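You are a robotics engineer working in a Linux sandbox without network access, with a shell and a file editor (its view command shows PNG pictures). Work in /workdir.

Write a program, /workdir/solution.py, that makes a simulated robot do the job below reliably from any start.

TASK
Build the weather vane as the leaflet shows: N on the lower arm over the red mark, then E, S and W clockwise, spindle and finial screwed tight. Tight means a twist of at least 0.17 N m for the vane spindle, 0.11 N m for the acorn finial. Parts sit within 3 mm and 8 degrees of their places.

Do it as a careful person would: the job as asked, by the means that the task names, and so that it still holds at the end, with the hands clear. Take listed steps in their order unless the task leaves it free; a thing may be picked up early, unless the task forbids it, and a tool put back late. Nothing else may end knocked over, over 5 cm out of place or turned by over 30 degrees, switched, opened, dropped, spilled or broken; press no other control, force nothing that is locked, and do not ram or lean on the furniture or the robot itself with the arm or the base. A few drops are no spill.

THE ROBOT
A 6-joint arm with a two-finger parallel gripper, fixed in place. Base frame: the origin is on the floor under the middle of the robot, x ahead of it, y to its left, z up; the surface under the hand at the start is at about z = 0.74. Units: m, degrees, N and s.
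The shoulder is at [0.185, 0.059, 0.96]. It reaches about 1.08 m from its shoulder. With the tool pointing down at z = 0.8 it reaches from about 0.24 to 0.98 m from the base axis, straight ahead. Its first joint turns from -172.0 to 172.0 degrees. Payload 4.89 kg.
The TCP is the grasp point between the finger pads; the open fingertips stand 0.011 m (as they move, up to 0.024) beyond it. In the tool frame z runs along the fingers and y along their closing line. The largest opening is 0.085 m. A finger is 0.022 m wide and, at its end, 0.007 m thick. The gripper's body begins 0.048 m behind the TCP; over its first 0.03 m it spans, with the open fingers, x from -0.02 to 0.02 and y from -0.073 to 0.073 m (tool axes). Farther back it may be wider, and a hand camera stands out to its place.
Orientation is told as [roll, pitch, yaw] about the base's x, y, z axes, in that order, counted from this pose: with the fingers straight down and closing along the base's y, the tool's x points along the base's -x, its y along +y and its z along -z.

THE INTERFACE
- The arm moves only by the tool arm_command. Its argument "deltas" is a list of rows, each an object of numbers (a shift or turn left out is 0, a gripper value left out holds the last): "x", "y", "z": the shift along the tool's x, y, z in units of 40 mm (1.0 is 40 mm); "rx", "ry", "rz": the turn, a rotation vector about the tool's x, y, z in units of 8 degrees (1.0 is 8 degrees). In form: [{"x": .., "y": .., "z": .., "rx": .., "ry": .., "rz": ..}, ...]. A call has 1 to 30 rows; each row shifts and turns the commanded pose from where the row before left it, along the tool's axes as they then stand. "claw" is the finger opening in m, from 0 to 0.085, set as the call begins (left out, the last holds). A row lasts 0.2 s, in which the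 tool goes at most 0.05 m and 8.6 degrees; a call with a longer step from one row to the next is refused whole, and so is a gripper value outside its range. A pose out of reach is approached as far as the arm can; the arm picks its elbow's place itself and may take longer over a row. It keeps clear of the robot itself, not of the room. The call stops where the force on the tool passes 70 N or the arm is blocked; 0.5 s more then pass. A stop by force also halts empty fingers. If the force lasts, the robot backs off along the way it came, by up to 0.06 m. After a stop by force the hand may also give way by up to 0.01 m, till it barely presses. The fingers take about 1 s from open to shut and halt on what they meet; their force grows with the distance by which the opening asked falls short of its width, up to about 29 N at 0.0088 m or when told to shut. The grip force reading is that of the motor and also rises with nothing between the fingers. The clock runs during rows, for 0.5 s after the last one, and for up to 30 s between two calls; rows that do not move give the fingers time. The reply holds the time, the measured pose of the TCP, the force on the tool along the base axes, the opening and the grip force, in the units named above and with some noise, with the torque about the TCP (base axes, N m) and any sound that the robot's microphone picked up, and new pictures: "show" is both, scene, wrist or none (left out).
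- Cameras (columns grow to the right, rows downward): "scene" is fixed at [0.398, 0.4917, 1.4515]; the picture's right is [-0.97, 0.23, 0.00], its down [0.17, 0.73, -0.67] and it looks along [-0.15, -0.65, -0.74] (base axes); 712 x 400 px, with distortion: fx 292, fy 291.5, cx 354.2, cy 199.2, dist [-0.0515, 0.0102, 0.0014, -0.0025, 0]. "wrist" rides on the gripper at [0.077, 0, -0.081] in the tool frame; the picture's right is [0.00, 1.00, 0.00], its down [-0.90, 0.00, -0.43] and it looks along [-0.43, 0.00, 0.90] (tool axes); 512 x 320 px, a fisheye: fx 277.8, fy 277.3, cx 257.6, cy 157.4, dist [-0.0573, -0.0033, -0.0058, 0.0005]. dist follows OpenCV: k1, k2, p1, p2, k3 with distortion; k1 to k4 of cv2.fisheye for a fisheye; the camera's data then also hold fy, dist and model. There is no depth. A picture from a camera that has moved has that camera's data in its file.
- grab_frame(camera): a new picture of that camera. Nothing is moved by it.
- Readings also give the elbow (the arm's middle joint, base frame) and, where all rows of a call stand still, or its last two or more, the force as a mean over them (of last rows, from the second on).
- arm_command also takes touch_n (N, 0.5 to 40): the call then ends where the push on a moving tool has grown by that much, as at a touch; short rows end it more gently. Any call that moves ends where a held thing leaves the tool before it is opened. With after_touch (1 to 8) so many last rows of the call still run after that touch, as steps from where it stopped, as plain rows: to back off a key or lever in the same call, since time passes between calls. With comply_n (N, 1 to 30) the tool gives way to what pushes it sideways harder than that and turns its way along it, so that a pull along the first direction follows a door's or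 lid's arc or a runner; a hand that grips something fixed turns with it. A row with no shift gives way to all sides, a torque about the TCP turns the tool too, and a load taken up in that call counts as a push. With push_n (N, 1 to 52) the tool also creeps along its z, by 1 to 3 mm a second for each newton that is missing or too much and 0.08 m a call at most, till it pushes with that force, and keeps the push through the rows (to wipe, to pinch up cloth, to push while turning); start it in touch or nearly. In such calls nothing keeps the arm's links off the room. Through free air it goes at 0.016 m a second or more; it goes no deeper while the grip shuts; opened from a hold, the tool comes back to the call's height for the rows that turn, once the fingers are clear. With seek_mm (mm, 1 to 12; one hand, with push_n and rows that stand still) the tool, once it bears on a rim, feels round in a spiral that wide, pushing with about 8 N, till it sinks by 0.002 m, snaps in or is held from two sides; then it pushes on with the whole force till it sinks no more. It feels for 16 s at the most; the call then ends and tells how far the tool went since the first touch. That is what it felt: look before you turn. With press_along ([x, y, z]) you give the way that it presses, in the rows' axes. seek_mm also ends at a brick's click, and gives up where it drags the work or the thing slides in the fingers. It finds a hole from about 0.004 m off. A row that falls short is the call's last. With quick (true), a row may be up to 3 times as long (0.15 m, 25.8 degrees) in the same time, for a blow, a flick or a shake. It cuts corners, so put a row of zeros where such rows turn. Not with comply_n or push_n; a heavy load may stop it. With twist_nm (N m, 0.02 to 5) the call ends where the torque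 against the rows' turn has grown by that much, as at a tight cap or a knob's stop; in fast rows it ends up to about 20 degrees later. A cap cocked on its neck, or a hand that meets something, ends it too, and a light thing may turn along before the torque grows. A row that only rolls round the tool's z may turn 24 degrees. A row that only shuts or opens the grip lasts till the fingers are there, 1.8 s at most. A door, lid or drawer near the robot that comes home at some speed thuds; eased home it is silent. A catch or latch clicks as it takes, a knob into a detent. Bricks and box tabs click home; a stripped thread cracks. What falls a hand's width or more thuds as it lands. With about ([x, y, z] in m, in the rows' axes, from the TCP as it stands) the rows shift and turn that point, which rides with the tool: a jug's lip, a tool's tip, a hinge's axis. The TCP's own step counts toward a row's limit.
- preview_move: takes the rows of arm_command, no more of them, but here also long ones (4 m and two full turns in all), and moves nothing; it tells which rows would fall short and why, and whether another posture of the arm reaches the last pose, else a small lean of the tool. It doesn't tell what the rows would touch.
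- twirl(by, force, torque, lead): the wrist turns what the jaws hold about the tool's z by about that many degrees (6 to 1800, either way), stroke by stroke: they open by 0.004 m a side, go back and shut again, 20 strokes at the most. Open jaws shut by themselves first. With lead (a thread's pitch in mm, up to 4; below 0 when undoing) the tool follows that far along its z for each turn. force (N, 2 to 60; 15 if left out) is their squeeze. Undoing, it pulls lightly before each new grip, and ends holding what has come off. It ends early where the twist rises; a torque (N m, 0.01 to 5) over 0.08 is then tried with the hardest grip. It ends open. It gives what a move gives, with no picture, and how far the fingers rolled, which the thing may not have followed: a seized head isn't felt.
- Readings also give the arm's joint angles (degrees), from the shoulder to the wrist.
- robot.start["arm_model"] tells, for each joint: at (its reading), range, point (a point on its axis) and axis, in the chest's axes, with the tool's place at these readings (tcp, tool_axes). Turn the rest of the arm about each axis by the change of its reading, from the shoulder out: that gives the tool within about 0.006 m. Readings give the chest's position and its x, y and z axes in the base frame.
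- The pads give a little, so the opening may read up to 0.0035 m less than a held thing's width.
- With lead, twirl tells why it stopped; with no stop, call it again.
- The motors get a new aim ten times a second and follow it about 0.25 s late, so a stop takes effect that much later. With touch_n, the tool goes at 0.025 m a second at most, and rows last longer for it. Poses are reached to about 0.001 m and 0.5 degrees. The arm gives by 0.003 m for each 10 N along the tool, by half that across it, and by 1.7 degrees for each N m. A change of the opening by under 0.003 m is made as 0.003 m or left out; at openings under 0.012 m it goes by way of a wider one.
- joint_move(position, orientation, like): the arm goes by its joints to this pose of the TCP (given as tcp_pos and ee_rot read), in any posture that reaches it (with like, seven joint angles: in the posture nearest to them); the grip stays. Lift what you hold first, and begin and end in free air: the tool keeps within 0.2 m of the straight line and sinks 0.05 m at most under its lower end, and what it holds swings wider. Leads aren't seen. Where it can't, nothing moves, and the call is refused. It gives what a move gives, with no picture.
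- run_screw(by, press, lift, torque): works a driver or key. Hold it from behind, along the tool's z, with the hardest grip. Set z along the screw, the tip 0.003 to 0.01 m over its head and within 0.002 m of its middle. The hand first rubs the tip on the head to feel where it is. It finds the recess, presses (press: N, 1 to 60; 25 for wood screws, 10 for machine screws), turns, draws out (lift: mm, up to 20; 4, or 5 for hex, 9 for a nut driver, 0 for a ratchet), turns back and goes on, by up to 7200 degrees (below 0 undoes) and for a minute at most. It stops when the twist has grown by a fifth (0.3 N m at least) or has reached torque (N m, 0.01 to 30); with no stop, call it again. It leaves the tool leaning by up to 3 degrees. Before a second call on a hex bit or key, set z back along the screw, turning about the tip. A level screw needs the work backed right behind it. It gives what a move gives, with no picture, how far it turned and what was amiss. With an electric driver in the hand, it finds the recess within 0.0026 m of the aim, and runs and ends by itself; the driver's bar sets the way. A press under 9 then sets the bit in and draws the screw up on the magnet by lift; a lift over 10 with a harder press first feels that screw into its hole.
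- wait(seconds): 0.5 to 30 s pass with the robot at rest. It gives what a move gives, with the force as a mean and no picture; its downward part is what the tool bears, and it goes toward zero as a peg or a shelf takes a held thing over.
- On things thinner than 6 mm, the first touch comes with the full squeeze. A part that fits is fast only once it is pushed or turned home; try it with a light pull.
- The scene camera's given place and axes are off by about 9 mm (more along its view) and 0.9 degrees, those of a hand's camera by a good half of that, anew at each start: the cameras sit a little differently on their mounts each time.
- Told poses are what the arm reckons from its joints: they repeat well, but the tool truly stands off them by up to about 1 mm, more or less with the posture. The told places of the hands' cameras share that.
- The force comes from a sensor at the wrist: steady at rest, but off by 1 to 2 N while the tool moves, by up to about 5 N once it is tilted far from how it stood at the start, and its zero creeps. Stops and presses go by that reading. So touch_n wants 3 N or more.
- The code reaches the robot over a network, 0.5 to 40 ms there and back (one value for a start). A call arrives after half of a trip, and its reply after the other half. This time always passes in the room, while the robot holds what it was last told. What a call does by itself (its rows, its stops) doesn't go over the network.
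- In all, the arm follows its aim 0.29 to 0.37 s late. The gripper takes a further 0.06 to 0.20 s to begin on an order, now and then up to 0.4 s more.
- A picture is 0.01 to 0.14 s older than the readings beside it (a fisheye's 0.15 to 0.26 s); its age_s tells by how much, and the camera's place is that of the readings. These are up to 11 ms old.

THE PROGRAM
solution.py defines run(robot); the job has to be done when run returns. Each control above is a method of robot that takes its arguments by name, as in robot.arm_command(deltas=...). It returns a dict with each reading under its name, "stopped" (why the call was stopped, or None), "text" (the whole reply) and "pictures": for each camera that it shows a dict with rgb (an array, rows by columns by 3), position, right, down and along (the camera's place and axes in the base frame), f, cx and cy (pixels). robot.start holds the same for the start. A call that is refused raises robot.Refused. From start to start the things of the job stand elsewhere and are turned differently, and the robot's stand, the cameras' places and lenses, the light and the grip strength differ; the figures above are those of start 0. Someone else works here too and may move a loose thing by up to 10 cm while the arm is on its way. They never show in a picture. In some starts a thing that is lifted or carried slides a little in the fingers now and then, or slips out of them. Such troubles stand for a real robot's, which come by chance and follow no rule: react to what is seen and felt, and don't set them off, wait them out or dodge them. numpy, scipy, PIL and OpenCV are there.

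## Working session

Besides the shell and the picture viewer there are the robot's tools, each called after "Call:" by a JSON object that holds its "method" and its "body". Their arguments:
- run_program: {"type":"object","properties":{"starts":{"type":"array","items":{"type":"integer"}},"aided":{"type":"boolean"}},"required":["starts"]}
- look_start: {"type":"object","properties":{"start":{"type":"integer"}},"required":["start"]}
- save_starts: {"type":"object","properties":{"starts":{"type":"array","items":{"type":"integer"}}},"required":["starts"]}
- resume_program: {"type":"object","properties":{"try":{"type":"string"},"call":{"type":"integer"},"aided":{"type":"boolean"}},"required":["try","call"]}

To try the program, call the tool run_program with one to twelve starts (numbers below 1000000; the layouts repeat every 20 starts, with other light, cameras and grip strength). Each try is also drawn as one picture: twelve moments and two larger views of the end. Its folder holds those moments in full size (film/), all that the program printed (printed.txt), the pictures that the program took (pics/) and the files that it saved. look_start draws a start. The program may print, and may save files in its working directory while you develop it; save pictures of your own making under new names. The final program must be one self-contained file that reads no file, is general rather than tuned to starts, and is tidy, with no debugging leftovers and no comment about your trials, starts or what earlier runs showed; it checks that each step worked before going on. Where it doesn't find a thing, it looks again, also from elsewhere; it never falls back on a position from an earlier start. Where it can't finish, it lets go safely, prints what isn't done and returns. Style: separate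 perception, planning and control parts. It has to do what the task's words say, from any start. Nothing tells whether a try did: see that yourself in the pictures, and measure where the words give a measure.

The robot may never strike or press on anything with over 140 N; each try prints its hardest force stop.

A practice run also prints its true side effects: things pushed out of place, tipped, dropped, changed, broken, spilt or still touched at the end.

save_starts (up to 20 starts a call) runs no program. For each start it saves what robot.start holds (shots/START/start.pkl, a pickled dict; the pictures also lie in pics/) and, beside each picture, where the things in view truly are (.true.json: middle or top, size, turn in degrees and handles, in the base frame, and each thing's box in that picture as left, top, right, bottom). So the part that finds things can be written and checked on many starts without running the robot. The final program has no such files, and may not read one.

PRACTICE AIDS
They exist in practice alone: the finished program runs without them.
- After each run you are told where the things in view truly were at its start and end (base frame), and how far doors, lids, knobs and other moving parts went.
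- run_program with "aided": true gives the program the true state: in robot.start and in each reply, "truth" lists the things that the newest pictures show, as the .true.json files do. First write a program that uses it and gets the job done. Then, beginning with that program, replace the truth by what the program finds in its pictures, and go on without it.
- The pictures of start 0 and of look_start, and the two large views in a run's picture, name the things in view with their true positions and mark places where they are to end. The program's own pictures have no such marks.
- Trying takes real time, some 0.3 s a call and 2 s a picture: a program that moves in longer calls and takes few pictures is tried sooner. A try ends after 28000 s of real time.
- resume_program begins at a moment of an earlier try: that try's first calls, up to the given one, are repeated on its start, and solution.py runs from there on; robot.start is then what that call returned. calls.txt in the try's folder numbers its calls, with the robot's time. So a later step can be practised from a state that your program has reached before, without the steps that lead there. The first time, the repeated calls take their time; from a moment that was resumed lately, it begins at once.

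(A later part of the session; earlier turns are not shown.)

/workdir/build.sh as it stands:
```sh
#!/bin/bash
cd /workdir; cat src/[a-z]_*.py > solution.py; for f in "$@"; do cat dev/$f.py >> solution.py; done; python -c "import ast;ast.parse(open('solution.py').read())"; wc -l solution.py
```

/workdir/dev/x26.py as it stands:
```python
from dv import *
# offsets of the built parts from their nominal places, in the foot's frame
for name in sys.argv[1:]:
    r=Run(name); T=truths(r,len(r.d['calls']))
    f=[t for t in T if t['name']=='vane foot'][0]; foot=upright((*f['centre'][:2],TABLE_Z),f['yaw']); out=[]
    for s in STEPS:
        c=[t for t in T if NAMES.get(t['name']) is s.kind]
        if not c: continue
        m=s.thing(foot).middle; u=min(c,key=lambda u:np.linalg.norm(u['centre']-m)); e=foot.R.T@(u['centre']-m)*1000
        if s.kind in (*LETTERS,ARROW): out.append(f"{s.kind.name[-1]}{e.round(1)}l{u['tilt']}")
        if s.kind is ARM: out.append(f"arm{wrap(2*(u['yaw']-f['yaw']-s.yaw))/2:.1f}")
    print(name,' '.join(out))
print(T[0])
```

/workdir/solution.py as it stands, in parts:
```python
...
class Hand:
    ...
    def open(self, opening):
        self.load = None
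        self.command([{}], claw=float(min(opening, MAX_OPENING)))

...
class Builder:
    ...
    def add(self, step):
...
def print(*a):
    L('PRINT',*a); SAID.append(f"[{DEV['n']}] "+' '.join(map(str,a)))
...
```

```bash
cd /workdir; cd dev; export OMP_NUM_THREADS=1; python3 x26.py $(ls ../runs | grep ^030); cd ..; for d in runs/030*; do echo $d; grep -h "twirl\|tighten\|wrench" $d/log.txt | sed 's/.*twirl/twirl/' | cut -c1-260; grep -h "on_vane acorn" $d/log.txt | grep -v seen | cut -c1-150; done
```

```text
030_start66 arm0.0 arm-90.0 N[-0.3  0.  -0.5]l0 S[-0.4 -0.7 -0.5]l0 E[ 0.7 -0.4 -0.5]l0 W[ 0.7 -1.1 -0.5]l0 w[-0.3  0.   0. ]l0
030_start67 arm89.0 arm-1.0 N[ 0.5 -1.  -0.5]l0 S[ 0.1  0.2 -0.5]l0 E[-0.2  0.1 -0.5]l0 W[ 1.7 -0.2 -0.5]l0 w[0.5 0.6 0. ]l0
030_start68 arm1.0 arm-89.0 N[-0.   1.4 -0.5]l0 S[ 0.  -1.4 -0.5]l0 E[ 0.4  0.3 -0.5]l0 W[-0.4 -0.3 -0.5]l0 w[-0.6 -0.1  0. ]l0
030_start69 arm0.0 arm-90.0 N[-0.3 -0.4 -0.5]l0 S[ 0.3  0.4 -0.5]l0 E[-0.4  0.3 -0.5]l0 W[ 1.1  0.4 -0.5]l0 w[-0.3 -0.4  0. ]l0
030_start70 arm0.0 arm-90.0 N[ 0.4 -0.1 -0.5]l0 S[ 1.  -0.1 -0.5]l0 E[-0.7  0.4 -0.5]l0 W[ 0.7 -0.4 -0.5]l0 w[-0.7  1.   0. ]l0
030_start71 arm89.0 arm-1.0 N[ 0.1 -1.5 -0.5]l0 S[ 0.8  1.1 -0.5]l0 E[-1.5 -0.1 -0.5]l0 W[ 1.5  0.1 -0.5]l0 w[-0.3 -1.   0. ]l0
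030_start72 arm0.0 arm-90.0 N[-0.3  0.  -0.5]l0 S[-0.4  0.7 -0.5]l0 E[-1.4  0.3 -0.5]l0 W[ 0.7  0.4 -0.5]l0 w[-0.3  0.   0. ]l0
030_start73 arm-90.0 arm0.0 N[-0.2  0.7 -0.5]l0 S[-0.3 -2.  -0.5]l0 E[ 0.2 -1.1 -0.5]l0 W[-1.6 -0.6 -0.5]l0 w[-1.4 -0.9  0. ]l0
{'name': 'vane foot', 'centre': [0.518, -0.358, 0.803], 'size': [0.136, 0.136, 0.126], 'yaw': -24.0, 'tilt': 0, 'foot_top_z': [0.74, 0.865]}
runs/030_start66
twirl {'by': 900, 'force': 30, 'torque': 0.272, 'lead': 1.25} [0.5938, -0.2955, 0.9254] w 0.0139 F [-0.5, 0.1, -0.3] fingers rolled: 900.0 | strokes: 7
twirl {'by': 900, 'force': 30, 'torque': 0.272, 'lead': 1.25} [0.594, -0.2956, 0.9217] w 0.0139 F [-0.4, -0.2, -0.6] fingers rolled: 900.0 | strokes: 7
twirl {'by': 900, 'force': 30, 'torque': 0.272, 'lead': 1.25} [0.5939, -0.2958, 0.9199] w 0.0139 F [-0.2, 0.0, -0.6] fingers rolled: 518.0 | strokes: 8 | stopped: it turns too hard, or the strokes slip, at about 0.12 N m
 281    806   tighten spindle
 281    806     wrench spindle
twirl {'by': 900, 'force': 30, 'torque': 0.17600000000000002, 'lead': 1.25} [0.5938, -0.2958, 0.996] w 0.036 F [-0.3, 0.0, -0.2] fingers rolled: 900.0 | strokes: 6
twirl {'by': 900, 'force': 30, 'torque': 0.17600000000000002, 'lead': 1.25} [0.5933, -0.2959, 0.994] w 0.036 F [0.1, 0.0, 0.3] fingers rolled: 900.0 | strokes: 6
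twirl {'by': 900, 'force': 30, 'torque': 0.17600000000000002, 'lead': 1.25} [0.5937, -0.2962, 0.9938] w 0.0367 F [0.0, -0.1, 0.1] fingers rolled: 316.0 | strokes: 4 | stopped: the twist at the wrist rose to the torque asked for
 558   1536   on_vane acorn finial => acorn finial@[593, -297, 236]y-136l0<err[-1.0, -0.7, 0.9] y96 l0>  (9.9s)
runs/030_start67
twirl {'by': 900, 'force': 30, 'torque': 0.272, 'lead': 1.25} [0.6049, -0.501, 0.9249] w 0.0143 F [-1.1, 0.1, 0.2] fingers rolled: 900.0 | strokes: 7
twirl {'by': 900, 'force': 30, 'torque': 0.272, 'lead': 1.25} [0.605, -0.5012, 0.9207] w 0.0141 F [-1.3, -0.2, 0.5] fingers rolled: 900.0 | strokes: 7
twirl {'by': 900, 'force': 30, 'torque': 0.272, 'lead': 1.25} [0.6049, -0.5012, 0.9192] w 0.0143 F [-1.3, 0.0, 0.7] fingers rolled: 900.0 | strokes: 7
twirl {'by': 900, 'force': 30, 'torque': 0.272, 'lead': 1.25} [0.6047, -0.5009, 0.9184] w 0.0143 F [-1.1, 0.0, 0.4] fingers rolled: 900.0 | strokes: 7
 247    801   tighten spindle
 247    801     wrench spindle
twirl {'by': 900, 'force': 30, 'torque': 0.17600000000000002, 'lead': 1.25} [0.605, -0.5015, 0.9951] w 0.0376 F [-1.6, -0.4, 0.6] fingers rolled: 900.0 | strokes: 7
twirl {'by': 900, 'force': 30, 'torque': 0.17600000000000002, 'lead': 1.25} [0.6046, -0.5012, 0.9931] w 0.0376 F [-1.3, -0.8, 0.9] fingers rolled: 900.0 | strokes: 7
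twirl {'by': 900, 'force': 30, 'torque': 0.17600000000000002, 'lead': 1.25} [0.6044, -0.5009, 0.9919] w 0.0363 F [-0.9, -0.7, 0.4] fingers rolled: 352.0 | strokes: 5 | stopped: the twist at the wrist rose to the torque asked for
 533   1550   on_vane acorn finial => acorn finial@[604, -501, 236]y139l0  (11.3s)
runs/030_start68
twirl {'by': 900, 'force': 30, 'torque': 0.272, 'lead': 1.25} [0.5908, -0.4088, 0.9251] w 0.014 F [0.0, 1.2, 0.4] fingers rolled: 900.0 | strokes: 7
twirl {'by': 900, 'force': 30, 'torque': 0.272, 'lead': 1.25} [0.5907, -0.4089, 0.9222] w 0.014 F [0.2, 1.2, -0.1] fingers rolled: 900.0 | strokes: 7
twirl {'by': 900, 'force': 30, 'torque': 0.272, 'lead': 1.25} [0.5899, -0.4083, 0.9213] w 0.014 F [0.3, 0.7, -0.1] fingers rolled: 371.0 | strokes: 5 | stopped: it turns too hard, or the strokes slip, at about 0.13 N m
 301    853   tighten spindle
 301    853     wrench spindle
twirl {'by': 900, 'force': 30, 'torque': 0.17600000000000002, 'lead': 1.25} [0.5909, -0.4087, 0.9951] w 0.0356 F [0.2, 1.1, -0.3] fingers rolled: 900.0 | strokes: 7
twirl {'by': 900, 'force': 30, 'torque': 0.17600000000000002, 'lead': 1.25} [0.5906, -0.4085, 0.9922] w 0.0352 F [0.2, 1.4, -0.2] fingers rolled: 900.0 | strokes: 7
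twirl {'by': 900, 'force': 30, 'torque': 0.17600000000000002, 'lead': 1.25} [0.5911, -0.4082, 0.9912] w 0.0356 F [0.0, 0.7, -0.1] fingers rolled: 341.0 | strokes: 5 | stopped: the twist at the wrist rose to the torque asked for
 634   1737   on_vane acorn finial => acorn finial@[590, -408, 235]y108l0  (12.7s)
runs/030_start69
twirl {'by': 900, 'force': 30, 'torque': 0.272, 'lead': 1.25} [0.5376, -0.4925, 0.9243] w 0.014 F [-0.9, -0.1, 0.3] fingers rolled: 900.0 | strokes: 7
twirl {'by': 900, 'force': 30, 'torque': 0.272, 'lead': 1.25} [0.5373, -0.4919, 0.9213] w 0.014 F [-0.6, -0.4, 1.1] fingers rolled: 900.0 | strokes: 7
twirl {'by': 900, 'force': 30, 'torque': 0.272, 'lead': 1.25} [0.5357, -0.4933, 0.9204] w 0.014 F [-0.6, -0.4, 0.1] fingers rolled: 414.0 | strokes: 5 | stopped: it turns too hard, or the strokes slip, at about 0.10 N m
 264    731   tighten spindle
 264    731     wrench spindle
twirl {'by': 900, 'force': 30, 'torque': 0.17600000000000002, 'lead': 1.25} [0.5378, -0.4928, 0.9959] w 0.0356 F [-0.7, -1.4, 0.8] fingers rolled: 900.0 | strokes: 7
twirl {'by': 900, 'force': 30, 'torque': 0.17600000000000002, 'lead': 1.25} [0.5379, -0.4928, 0.9942] w 0.0356 F [0.0, -1.2, 0.6] fingers rolled: 900.0 | strokes: 7
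twirl {'by': 900, 'force': 30, 'torque': 0.17600000000000002, 'lead': 1.25} [0.5377, -0.4926, 0.994] w 0.0356 F [-0.3, -1.9, 1.2] fingers rolled: 351.0 | strokes: 5 | stopped: the twist at the wrist rose to the torque asked for
 535   1455   on_vane acorn finial => acorn finial@[537, -492, 236]y136l0  (9.7s)
runs/030_start70
twirl {'by': 900, 'force': 30, 'torque': 0.272, 'lead': 1.25} [0.5129, -0.4056, 0.9248] w 0.0139 F [-0.2, 0.8, -0.5] fingers rolled: 900.0 | strokes: 7
twirl {'by': 900, 'force': 30, 'torque': 0.272, 'lead': 1.25} [0.5123, -0.4052, 0.9229] w 0.0139 F [0.1, 0.4, -0.7] fingers rolled: 900.0 | strokes: 7
twirl {'by': 900, 'force': 30, 'torque': 0.272, 'lead': 1.25} [0.5127, -0.406, 0.9221] w 0.0139 F [-0.4, 1.0, -0.4] fingers rolled: 363.0 | strokes: 5 | stopped: it turns too hard, or the strokes slip, at about 0.10 N m
 249    712   tighten spindle
 249    712     wrench spindle
twirl {'by': 900, 'force': 30, 'torque': 0.17600000000000002, 'lead': 1.25} [0.5125, -0.4049, 0.9949] w 0.036 F [0.4, 1.1, -0.6] fingers rolled: 900.0 | strokes: 7
twirl {'by': 900, 'force': 30, 'torque': 0.17600000000000002, 'lead': 1.25} [0.5126, -0.4052, 0.9921] w 0.036 F [0.3, 1.2, -0.6] fingers rolled: 900.0 | strokes: 7
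twirl {'by': 900, 'force': 30, 'torque': 0.17600000000000002, 'lead': 1.25} [0.5128, -0.4051, 0.9916] w 0.0364 F [0.5, 0.7, -0.5] fingers rolled: 347.0 | strokes: 5 | stopped: the twist at the wrist rose to the torque asked for
 529   1460   on_vane acorn finial => acorn finial@[512, -405, 235]y53l0  (9.8s)
runs/030_start71
twirl {'by': 900, 'force': 30, 'torque': 0.272, 'lead': 1.25} [0.4967, -0.3566, 0.926] w 0.0139 F [0.1, 0.3, -0.6] fingers rolled: 900.0 | strokes: 7
twirl {'by': 900, 'force': 30, 'torque': 0.272, 'lead': 1.25} [0.4965, -0.3579, 0.9242] w 0.0143 F [0.2, 0.2, -0.2] fingers rolled: 900.0 | strokes: 7
twirl {'by': 900, 'force': 30, 'torque': 0.272, 'lead': 1.25} [0.4967, -0.3566, 0.9233] w 0.0143 F [-0.6, -0.5, 0.2] fingers rolled: 518.0 | strokes: 8 | stopped: it turns too hard, or the strokes slip, at about 0.08 N m
 284    793   tighten spindle
 284    793     wrench spindle
twirl {'by': 900, 'force': 30, 'torque': 0.17600000000000002, 'lead': 1.25} [0.4973, -0.3571, 0.996] w 0.0372 F [0.4, 0.5, -0.4] fingers rolled: 900.0 | strokes: 6
twirl {'by': 900, 'force': 30, 'torque': 0.17600000000000002, 'lead': 1.25} [0.4974, -0.3568, 0.9935] w 0.0372 F [0.9, -0.2, 0.1] fingers rolled: 900.0 | strokes: 6
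twirl {'by': 900, 'force': 30, 'torque': 0.17600000000000002, 'lead': 1.25} [0.4965, -0.3564, 0.9931] w 0.0369 F [0.6, 0.2, 0.7] fingers rolled: 361.0 | strokes: 5 | stopped: the twist at the wrist rose to the torque asked for
 613   1697   on_vane acorn finial => acorn finial@[497, -356, 235]y21l0  (10.5s)
runs/030_start72
twirl {'by': 900, 'force': 30, 'torque': 0.272, 'lead': 1.25} [0.678, -0.4563, 0.9245] w 0.014 F [0.2, -0.1, 0.5] fingers rolled: 900.0 | strokes: 7
twirl {'by': 900, 'force': 30, 'torque': 0.272, 'lead': 1.25} [0.6784, -0.4569, 0.9207] w 0.014 F [-0.2, 0.2, 0.4] fingers rolled: 900.0 | strokes: 7
twirl {'by': 900, 'force': 30, 'torque': 0.272, 'lead': 1.25} [0.6778, -0.4568, 0.9179] w 0.014 F [-0.2, -0.3, 0.2] fingers rolled: 601.0 | strokes: 10
twirl {'by': 900, 'force': 30, 'torque': 0.272, 'lead': 1.25} [0.6779, -0.4562, 0.9166] w 0.014 F [0.4, 0.0, 0.7] fingers rolled: 515.0 | strokes: 10
 224    742   tighten spindle
 224    742     wrench spindle
twirl {'by': 900, 'force': 30, 'torque': 0.17600000000000002, 'lead': 1.25} [0.678, -0.4562, 0.9953] w 0.036 F [1.1, 0.0, 1.3] fingers rolled: 900.0 | strokes: 7
twirl {'by': 900, 'force': 30, 'torque': 0.17600000000000002, 'lead': 1.25} [0.6784, -0.4569, 0.9932] w 0.036 F [1.4, 0.0, 1.3] fingers rolled: 900.0 | strokes: 7
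twirl {'by': 900, 'force': 30, 'torque': 0.17600000000000002, 'lead': 1.25} [0.6781, -0.4562, 0.9921] w 0.0364 F [1.2, -0.4, 1.1] fingers rolled: 351.0 | strokes: 5 | stopped: the twist at the wrist rose to the torque asked for
 576   1610   on_vane acorn finial => acorn finial@[678, -457, 235]y45l0  (9.6s)
runs/030_start73
twirl {'by': 900, 'force': 30, 'torque': 0.272, 'lead': 1.25} [0.5179, -0.3586, 0.9257] w 0.0143 F [0.3, -0.5, 0.2] fingers rolled: 900.0 | strokes: 7
twirl {'by': 900, 'force': 30, 'torque': 0.272, 'lead': 1.25} [0.5175, -0.3582, 0.9234] w 0.0143 F [-0.3, -0.6, 0.8] fingers rolled: 900.0 | strokes: 7
twirl {'by': 900, 'force': 30, 'torque': 0.272, 'lead': 1.25} [0.5175, -0.3584, 0.9219] w 0.0143 F [0.0, -0.1, 0.5] fingers rolled: 900.0 | strokes: 7
twirl {'by': 900, 'force': 30, 'torque': 0.272, 'lead': 1.25} [0.5176, -0.3583, 0.9206] w 0.0143 F [0.3, 0.2, 0.5] fingers rolled: 900.0 | strokes: 7
 277    884   tighten spindle
 277    884     wrench spindle
twirl {'by': 900, 'force': 30, 'torque': 0.17600000000000002, 'lead': 1.25} [0.5178, -0.358, 0.9963] w 0.0357 F [0.3, -0.5, 0.0] fingers rolled: 900.0 | strokes: 7
twirl {'by': 900, 'force': 30, 'torque': 0.17600000000000002, 'lead': 1.25} [0.5177, -0.3583, 0.994] w 0.0357 F [0.8, -0.7, 0.3] fingers rolled: 900.0 | strokes: 7
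twirl {'by': 900, 'force': 30, 'torque': 0.17600000000000002, 'lead': 1.25} [0.5178, -0.3581, 0.9937] w 0.0357 F [0.2, -0.1, -0.3] fingers rolled: 351.0 | strokes: 5 | stopped: the twist at the wrist rose to the torque asked for
 621   1777   on_vane acorn finial => acorn finial@[518, -358, 235]y-23l0  (10.0s)
```

View /workdir/runs/030_start73/film.png

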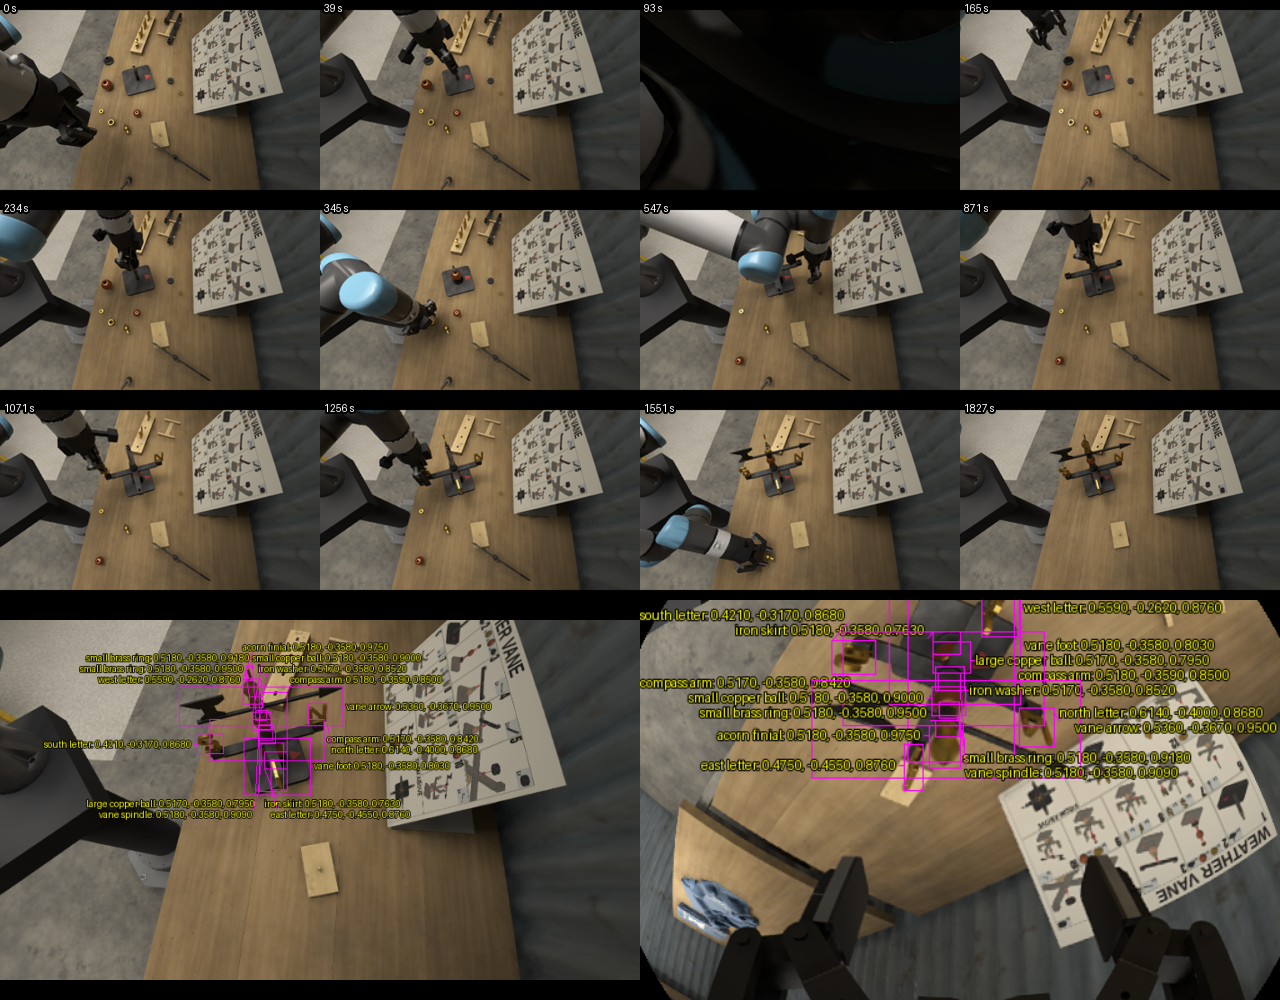

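```bash
cd /workdir; cat dev/x31.py | head -30; for d in runs/030*; do echo -n "$d: "; grep -h " twist .*=>" $d/log.txt | sed 's/.*=> \([-0-9.e]*\) .*/\1/' | awk '{printf "%.2f ", $1}'; echo; done
```

```text
from dv import *
import re
for name in sys.argv[1:]:
    r=Run(name); out=[]; last=None
    tw={int(l.split()[0]):float(re.search(r'=> (\S+)',l).group(1)) for l in open(r.dir+'/log.txt') if ' twist [' in l}
    for n,c in enumerate(r.d['calls'],1):
        T={t['name']:t for t in c['r'].get('truth') or []}
        s=T.get('vane spindle'); 
        if not s or s['centre'][2]>0.912 or s['centre'][2]<0.9: continue
        y=(s['yaw'],T.get('iron washer',{}).get('yaw'))
        if c['name']=='twirl': out.append(f"TW{n}:{y[0]:.0f}({(c['r']['stopped'] or '')[:50]})")
        elif 'about' in c['k']: out.append(f"{tw.get(n,0):.2f}@{y[0]:.0f}")
        elif y!=last: out.append(f"[{n}:{y[0]:.0f}/{y[1]}]")
        last=y
    print(name,' '.join(out)); print()
runs/030_start66: -0.07 -0.06 -0.05 -0.05 0.05 0.16 0.15 0.21 0.13 0.23 0.29 0.30 
runs/030_start67: 0.09 0.06 0.08 0.10 0.20 0.18 0.15 0.21 0.21 0.32 0.33 0.37 0.34 0.31 0.22 0.25 
runs/030_start68: -0.08 -0.10 -0.08 -0.08 -0.05 0.06 0.02 0.09 0.03 0.17 0.01 0.18 0.19 0.15 0.22 0.00 
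runs/030_start69: -0.04 -0.03 -0.05 -0.05 0.11 0.13 0.18 0.25 0.28 0.26 
runs/030_start70: -0.09 -0.09 -0.09 -0.09 0.01 0.07 0.12 0.10 0.12 0.08 0.10 0.21 0.32 
runs/030_start71: -0.07 -0.09 -0.11 -0.11 -0.05 -0.02 0.06 0.10 0.15 0.14 0.07 0.11 0.02 0.10 0.20 0.23 
runs/030_start72: -0.07 -0.06 -0.06 -0.07 0.00 0.03 0.05 0.00 0.09 0.12 0.19 0.13 0.21 0.23 0.08 0.26 
runs/030_start73: -0.18 -0.16 -0.14 -0.16 -0.11 -0.06 -0.00 0.07 0.08 0.10 0.18 0.11 0.23 
```

```bash
cd /workdir; cat runs/02[0-9]*/log.txt runs/03*/log.txt | grep -o "heard: [a-z ,]*" | sort | uniq -c; grep -h "heard" runs/030*/log.txt runs/027*/log.txt | cut -c1-200; awk 'length>120 {print FILENAME": "FNR}' src/*; python3 -m pyflakes --version 2>/dev/null; ./build.sh; python3 - <<'EOF'
import ast,re,collections
s=open('/workdir/solution.py').read(); t=ast.parse(s)
names=set()
for n in ast.walk(t):
    if isinstance(n,(ast.FunctionDef,ast.ClassDef)): names.add(n.name)
    if isinstance(n,ast.Assign):
        for x in ast.walk(n):
            if isinstance(x,ast.Name) and isinstance(x.ctx,ast.Store): names.add(x.id)
            if isinstance(x,ast.Attribute) and isinstance(x.ctx,ast.Store): names.add(x.attr)
    if isinstance(n,(ast.Import,ast.ImportFrom)):
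        for a in n.names: names.add(a.asname or a.name)
    if isinstance(n,ast.arg): names.add(n.arg)
print([n for n in sorted(names) if len(re.findall(r'\b'+re.escape(n)+r'\b',s))<2])
EOF
grep -n "#" solution.py | grep -v "====" 
```

```text
     27 heard: thud
      8 heard: thud 
      4 heard: thud, thud
  75    171     . arm_command {} [0.5892, -0.3615, 0.908] w 0.0033 F [0.4, 0.2, -0.3] heard: thud | stopped in row 9: the held thing left the tool; the commanded pose is now the measured one
 185    434     . arm_command {} [0.7913, -0.2721, 0.8887] w 0.0 F [-0.4, -0.3, -1.0] heard: thud | stopped in row 8: the held thing left the tool; the commanded pose is now the measured one
 112    253     . arm_command {} [0.4875, -0.4557, 0.9103] w 0.0033 F [-0.4, -0.4, 0.5] heard: thud | stopped in row 20: the held thing left the tool; the commanded pose is now the measured one
 337    845     . arm_command {} [0.7664, -0.3095, 0.9163] w 0.0 F [-0.1, 0.9, 0.2] heard: thud | stopped in row 9: the held thing left the tool; the commanded pose is now the measured one
2259 solution.py
['__call__', '__mul__', 'run']
18:# Geometry
115:# The kit: every part is a set of convex pieces, with its origin at the bottom of its hole or tenon and z up as built
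310:# The gripper in the tool frame, as boxes (low corner, high corner).
385:# Perception
1104:# Planning
1521:# Control
1839:# The job
1943:    # Finding a part and making it ready.
2030:    # Handling.
2115:    # Fitting.
```

```bash
cd /workdir; ls pics | head -50; ls; ls dev | tr '\n' ' '
```

```text
a.png
b.png
det0.png
det1.png
det10.png
det11.png
det13.png
det14.png
det16.png
det2.png
det5.png
det7.png
det8.png
det9.png
leaf.png
leaf0.png
leaf1.png
leaf2.png
leafm.png
m.png
n.png
s0_scene.png
s0_wrist.png
sheet0.png
sheet12.png
sheet16.png
sheet4.png
sheet8.png
x14.png
x17.png
x18.png
x20.png
build.sh
dev
pics
runs
sheet.py
shots
solution.py
src
start0
balls.pkl balls.py cal.pkl cal1.py cal2.py col1.py col2.py col_lib.py det0.pkl det1.pkl det1.py det10.pkl det11.pkl det13.pkl det14.pkl det16.pkl det2.pkl det5.pkl det7.pkl det8.pkl det9.pkl dv.py ed.py exp_tight.py f1.txt f2.txt handpics.py hooks.py inject.py kin.py last.sh lay0.pkl lay1.pkl lay10.pkl lay11.pkl lay12.pkl lay13.pkl lay14.pkl lay15.pkl lay16.pkl lay17.pkl lay18.pkl lay19.pkl lay2.pkl lay3.pkl lay4.pkl lay5.pkl lay6.pkl lay7.pkl lay8.pkl lay9.pkl lays0.pkl lays1.pkl lays10.pkl lays11.pkl lays12.pkl lays13.pkl lays14.pkl lays15.pkl lays16.pkl lays17.pkl lays18.pkl lays19.pkl lays2.pkl lays3.pkl lays4.pkl lays5.pkl lays6.pkl lays7.pkl lays8.pkl lays9.pkl leaf.py leaf2.py lg.sh meas.py mkresume.py o1.txt o2.txt only_survey.py resume.py show.py sim.py sim2.py sim3.py t.py tw.py tw2.py x1.py x10.py x11.py x12.py x13.py x14.py x15.py x16.py x17.py x18.py x19.py x2.py x20.py x21.py x22.py x23.py x24.py x25.py x26.py x27.py x28.py x29.py x3.py x30.py x31.py x32.py x33.py x34.py x35.py x36.py x37.py x38.py x39.py x4.py x5.py x6.py x7.py x8.py x9.py xlib.py xsk.py 
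```

View /workdir/pics/leafm.png

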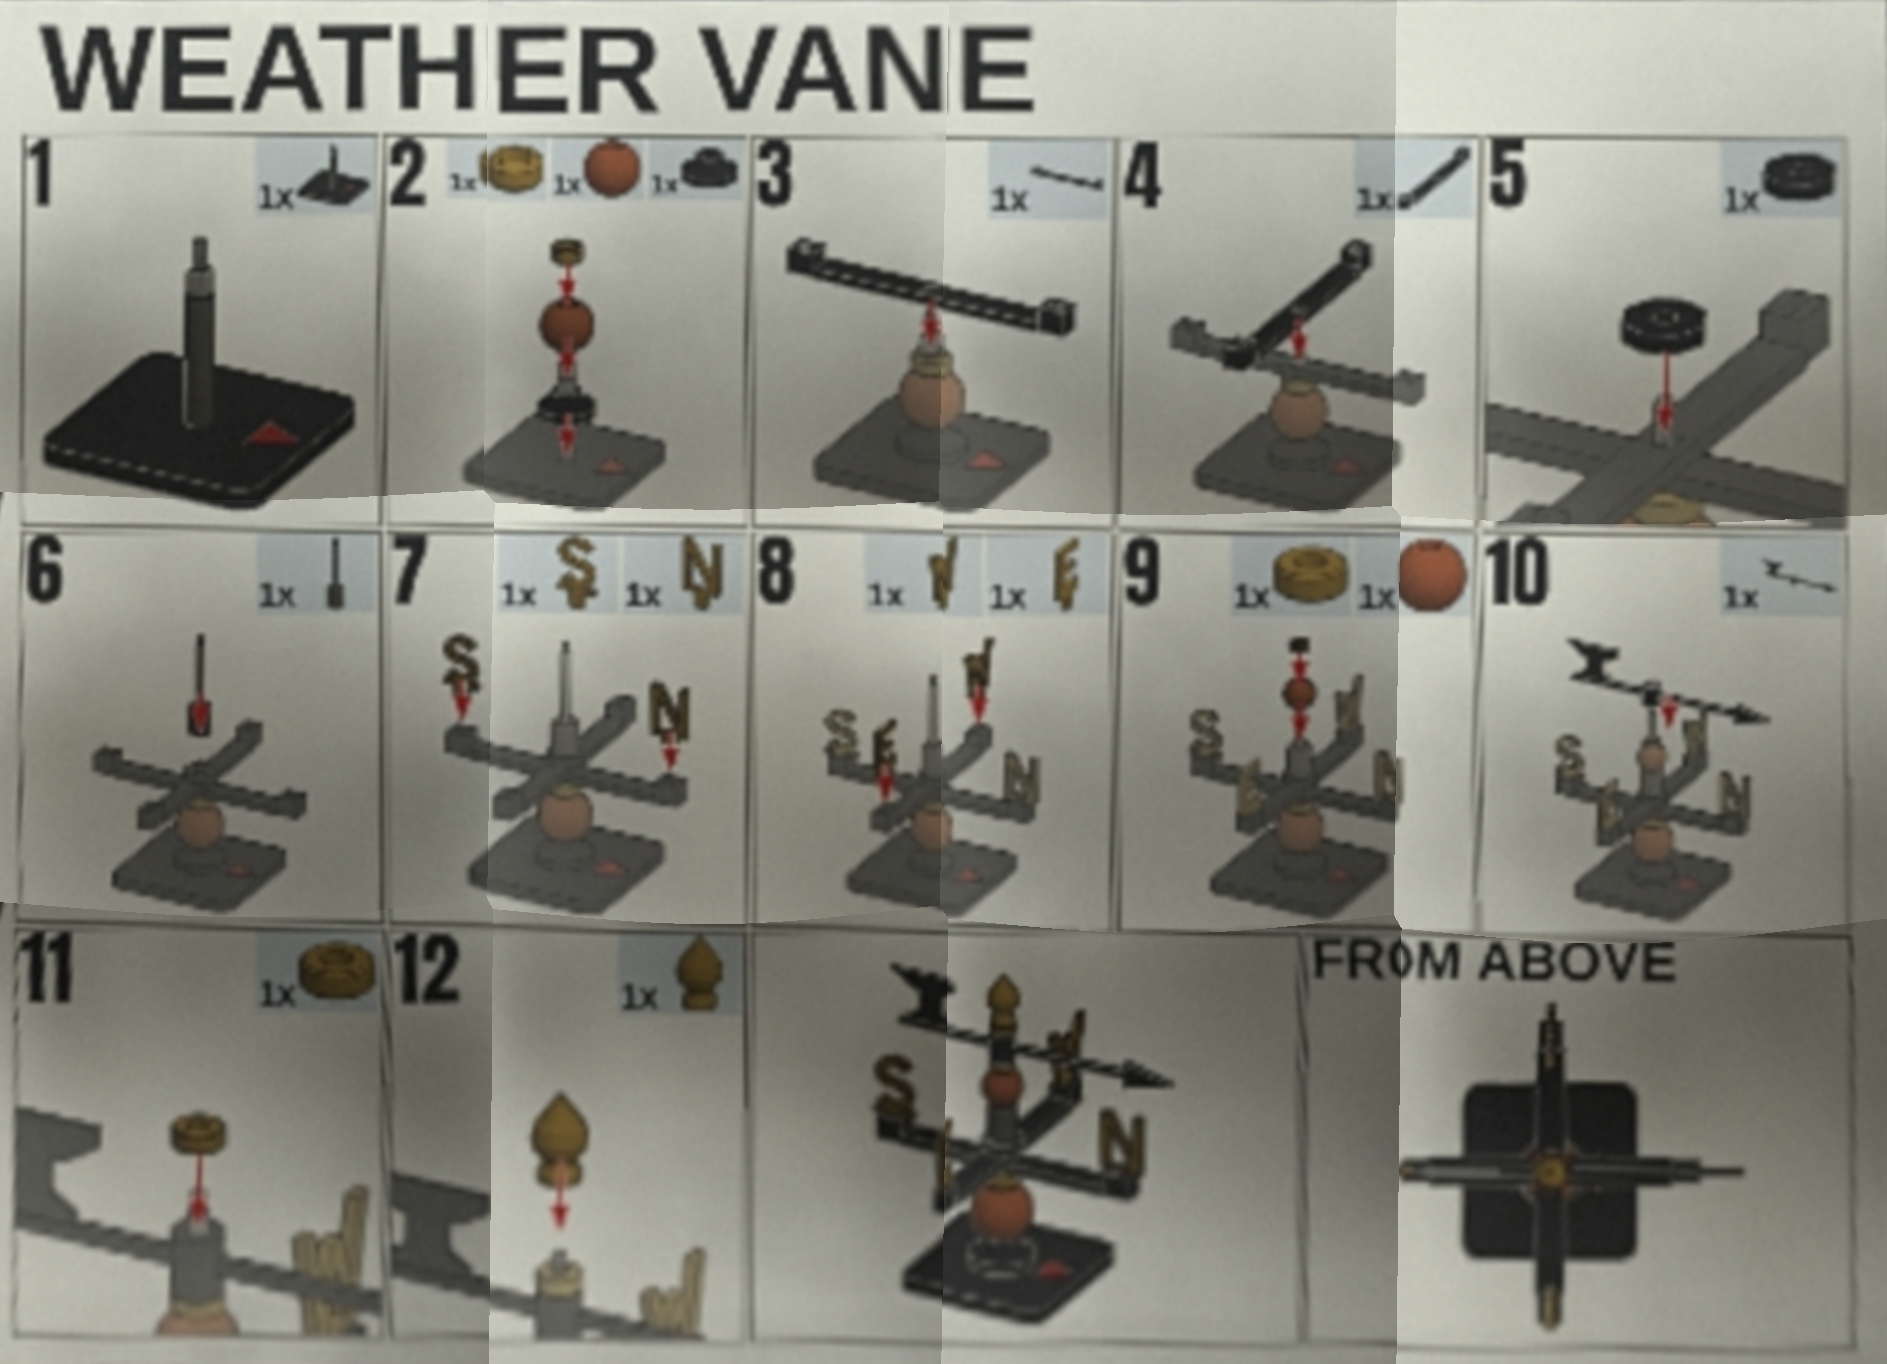

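```bash
cd /workdir; ./build.sh; grep -c "development only" solution.py; md5sum solution.py; cp solution.py dev/clean_v1.py
```

```text
2259 solution.py
0
764a8770b5c3f4dda0fcb01546400683  solution.py
```

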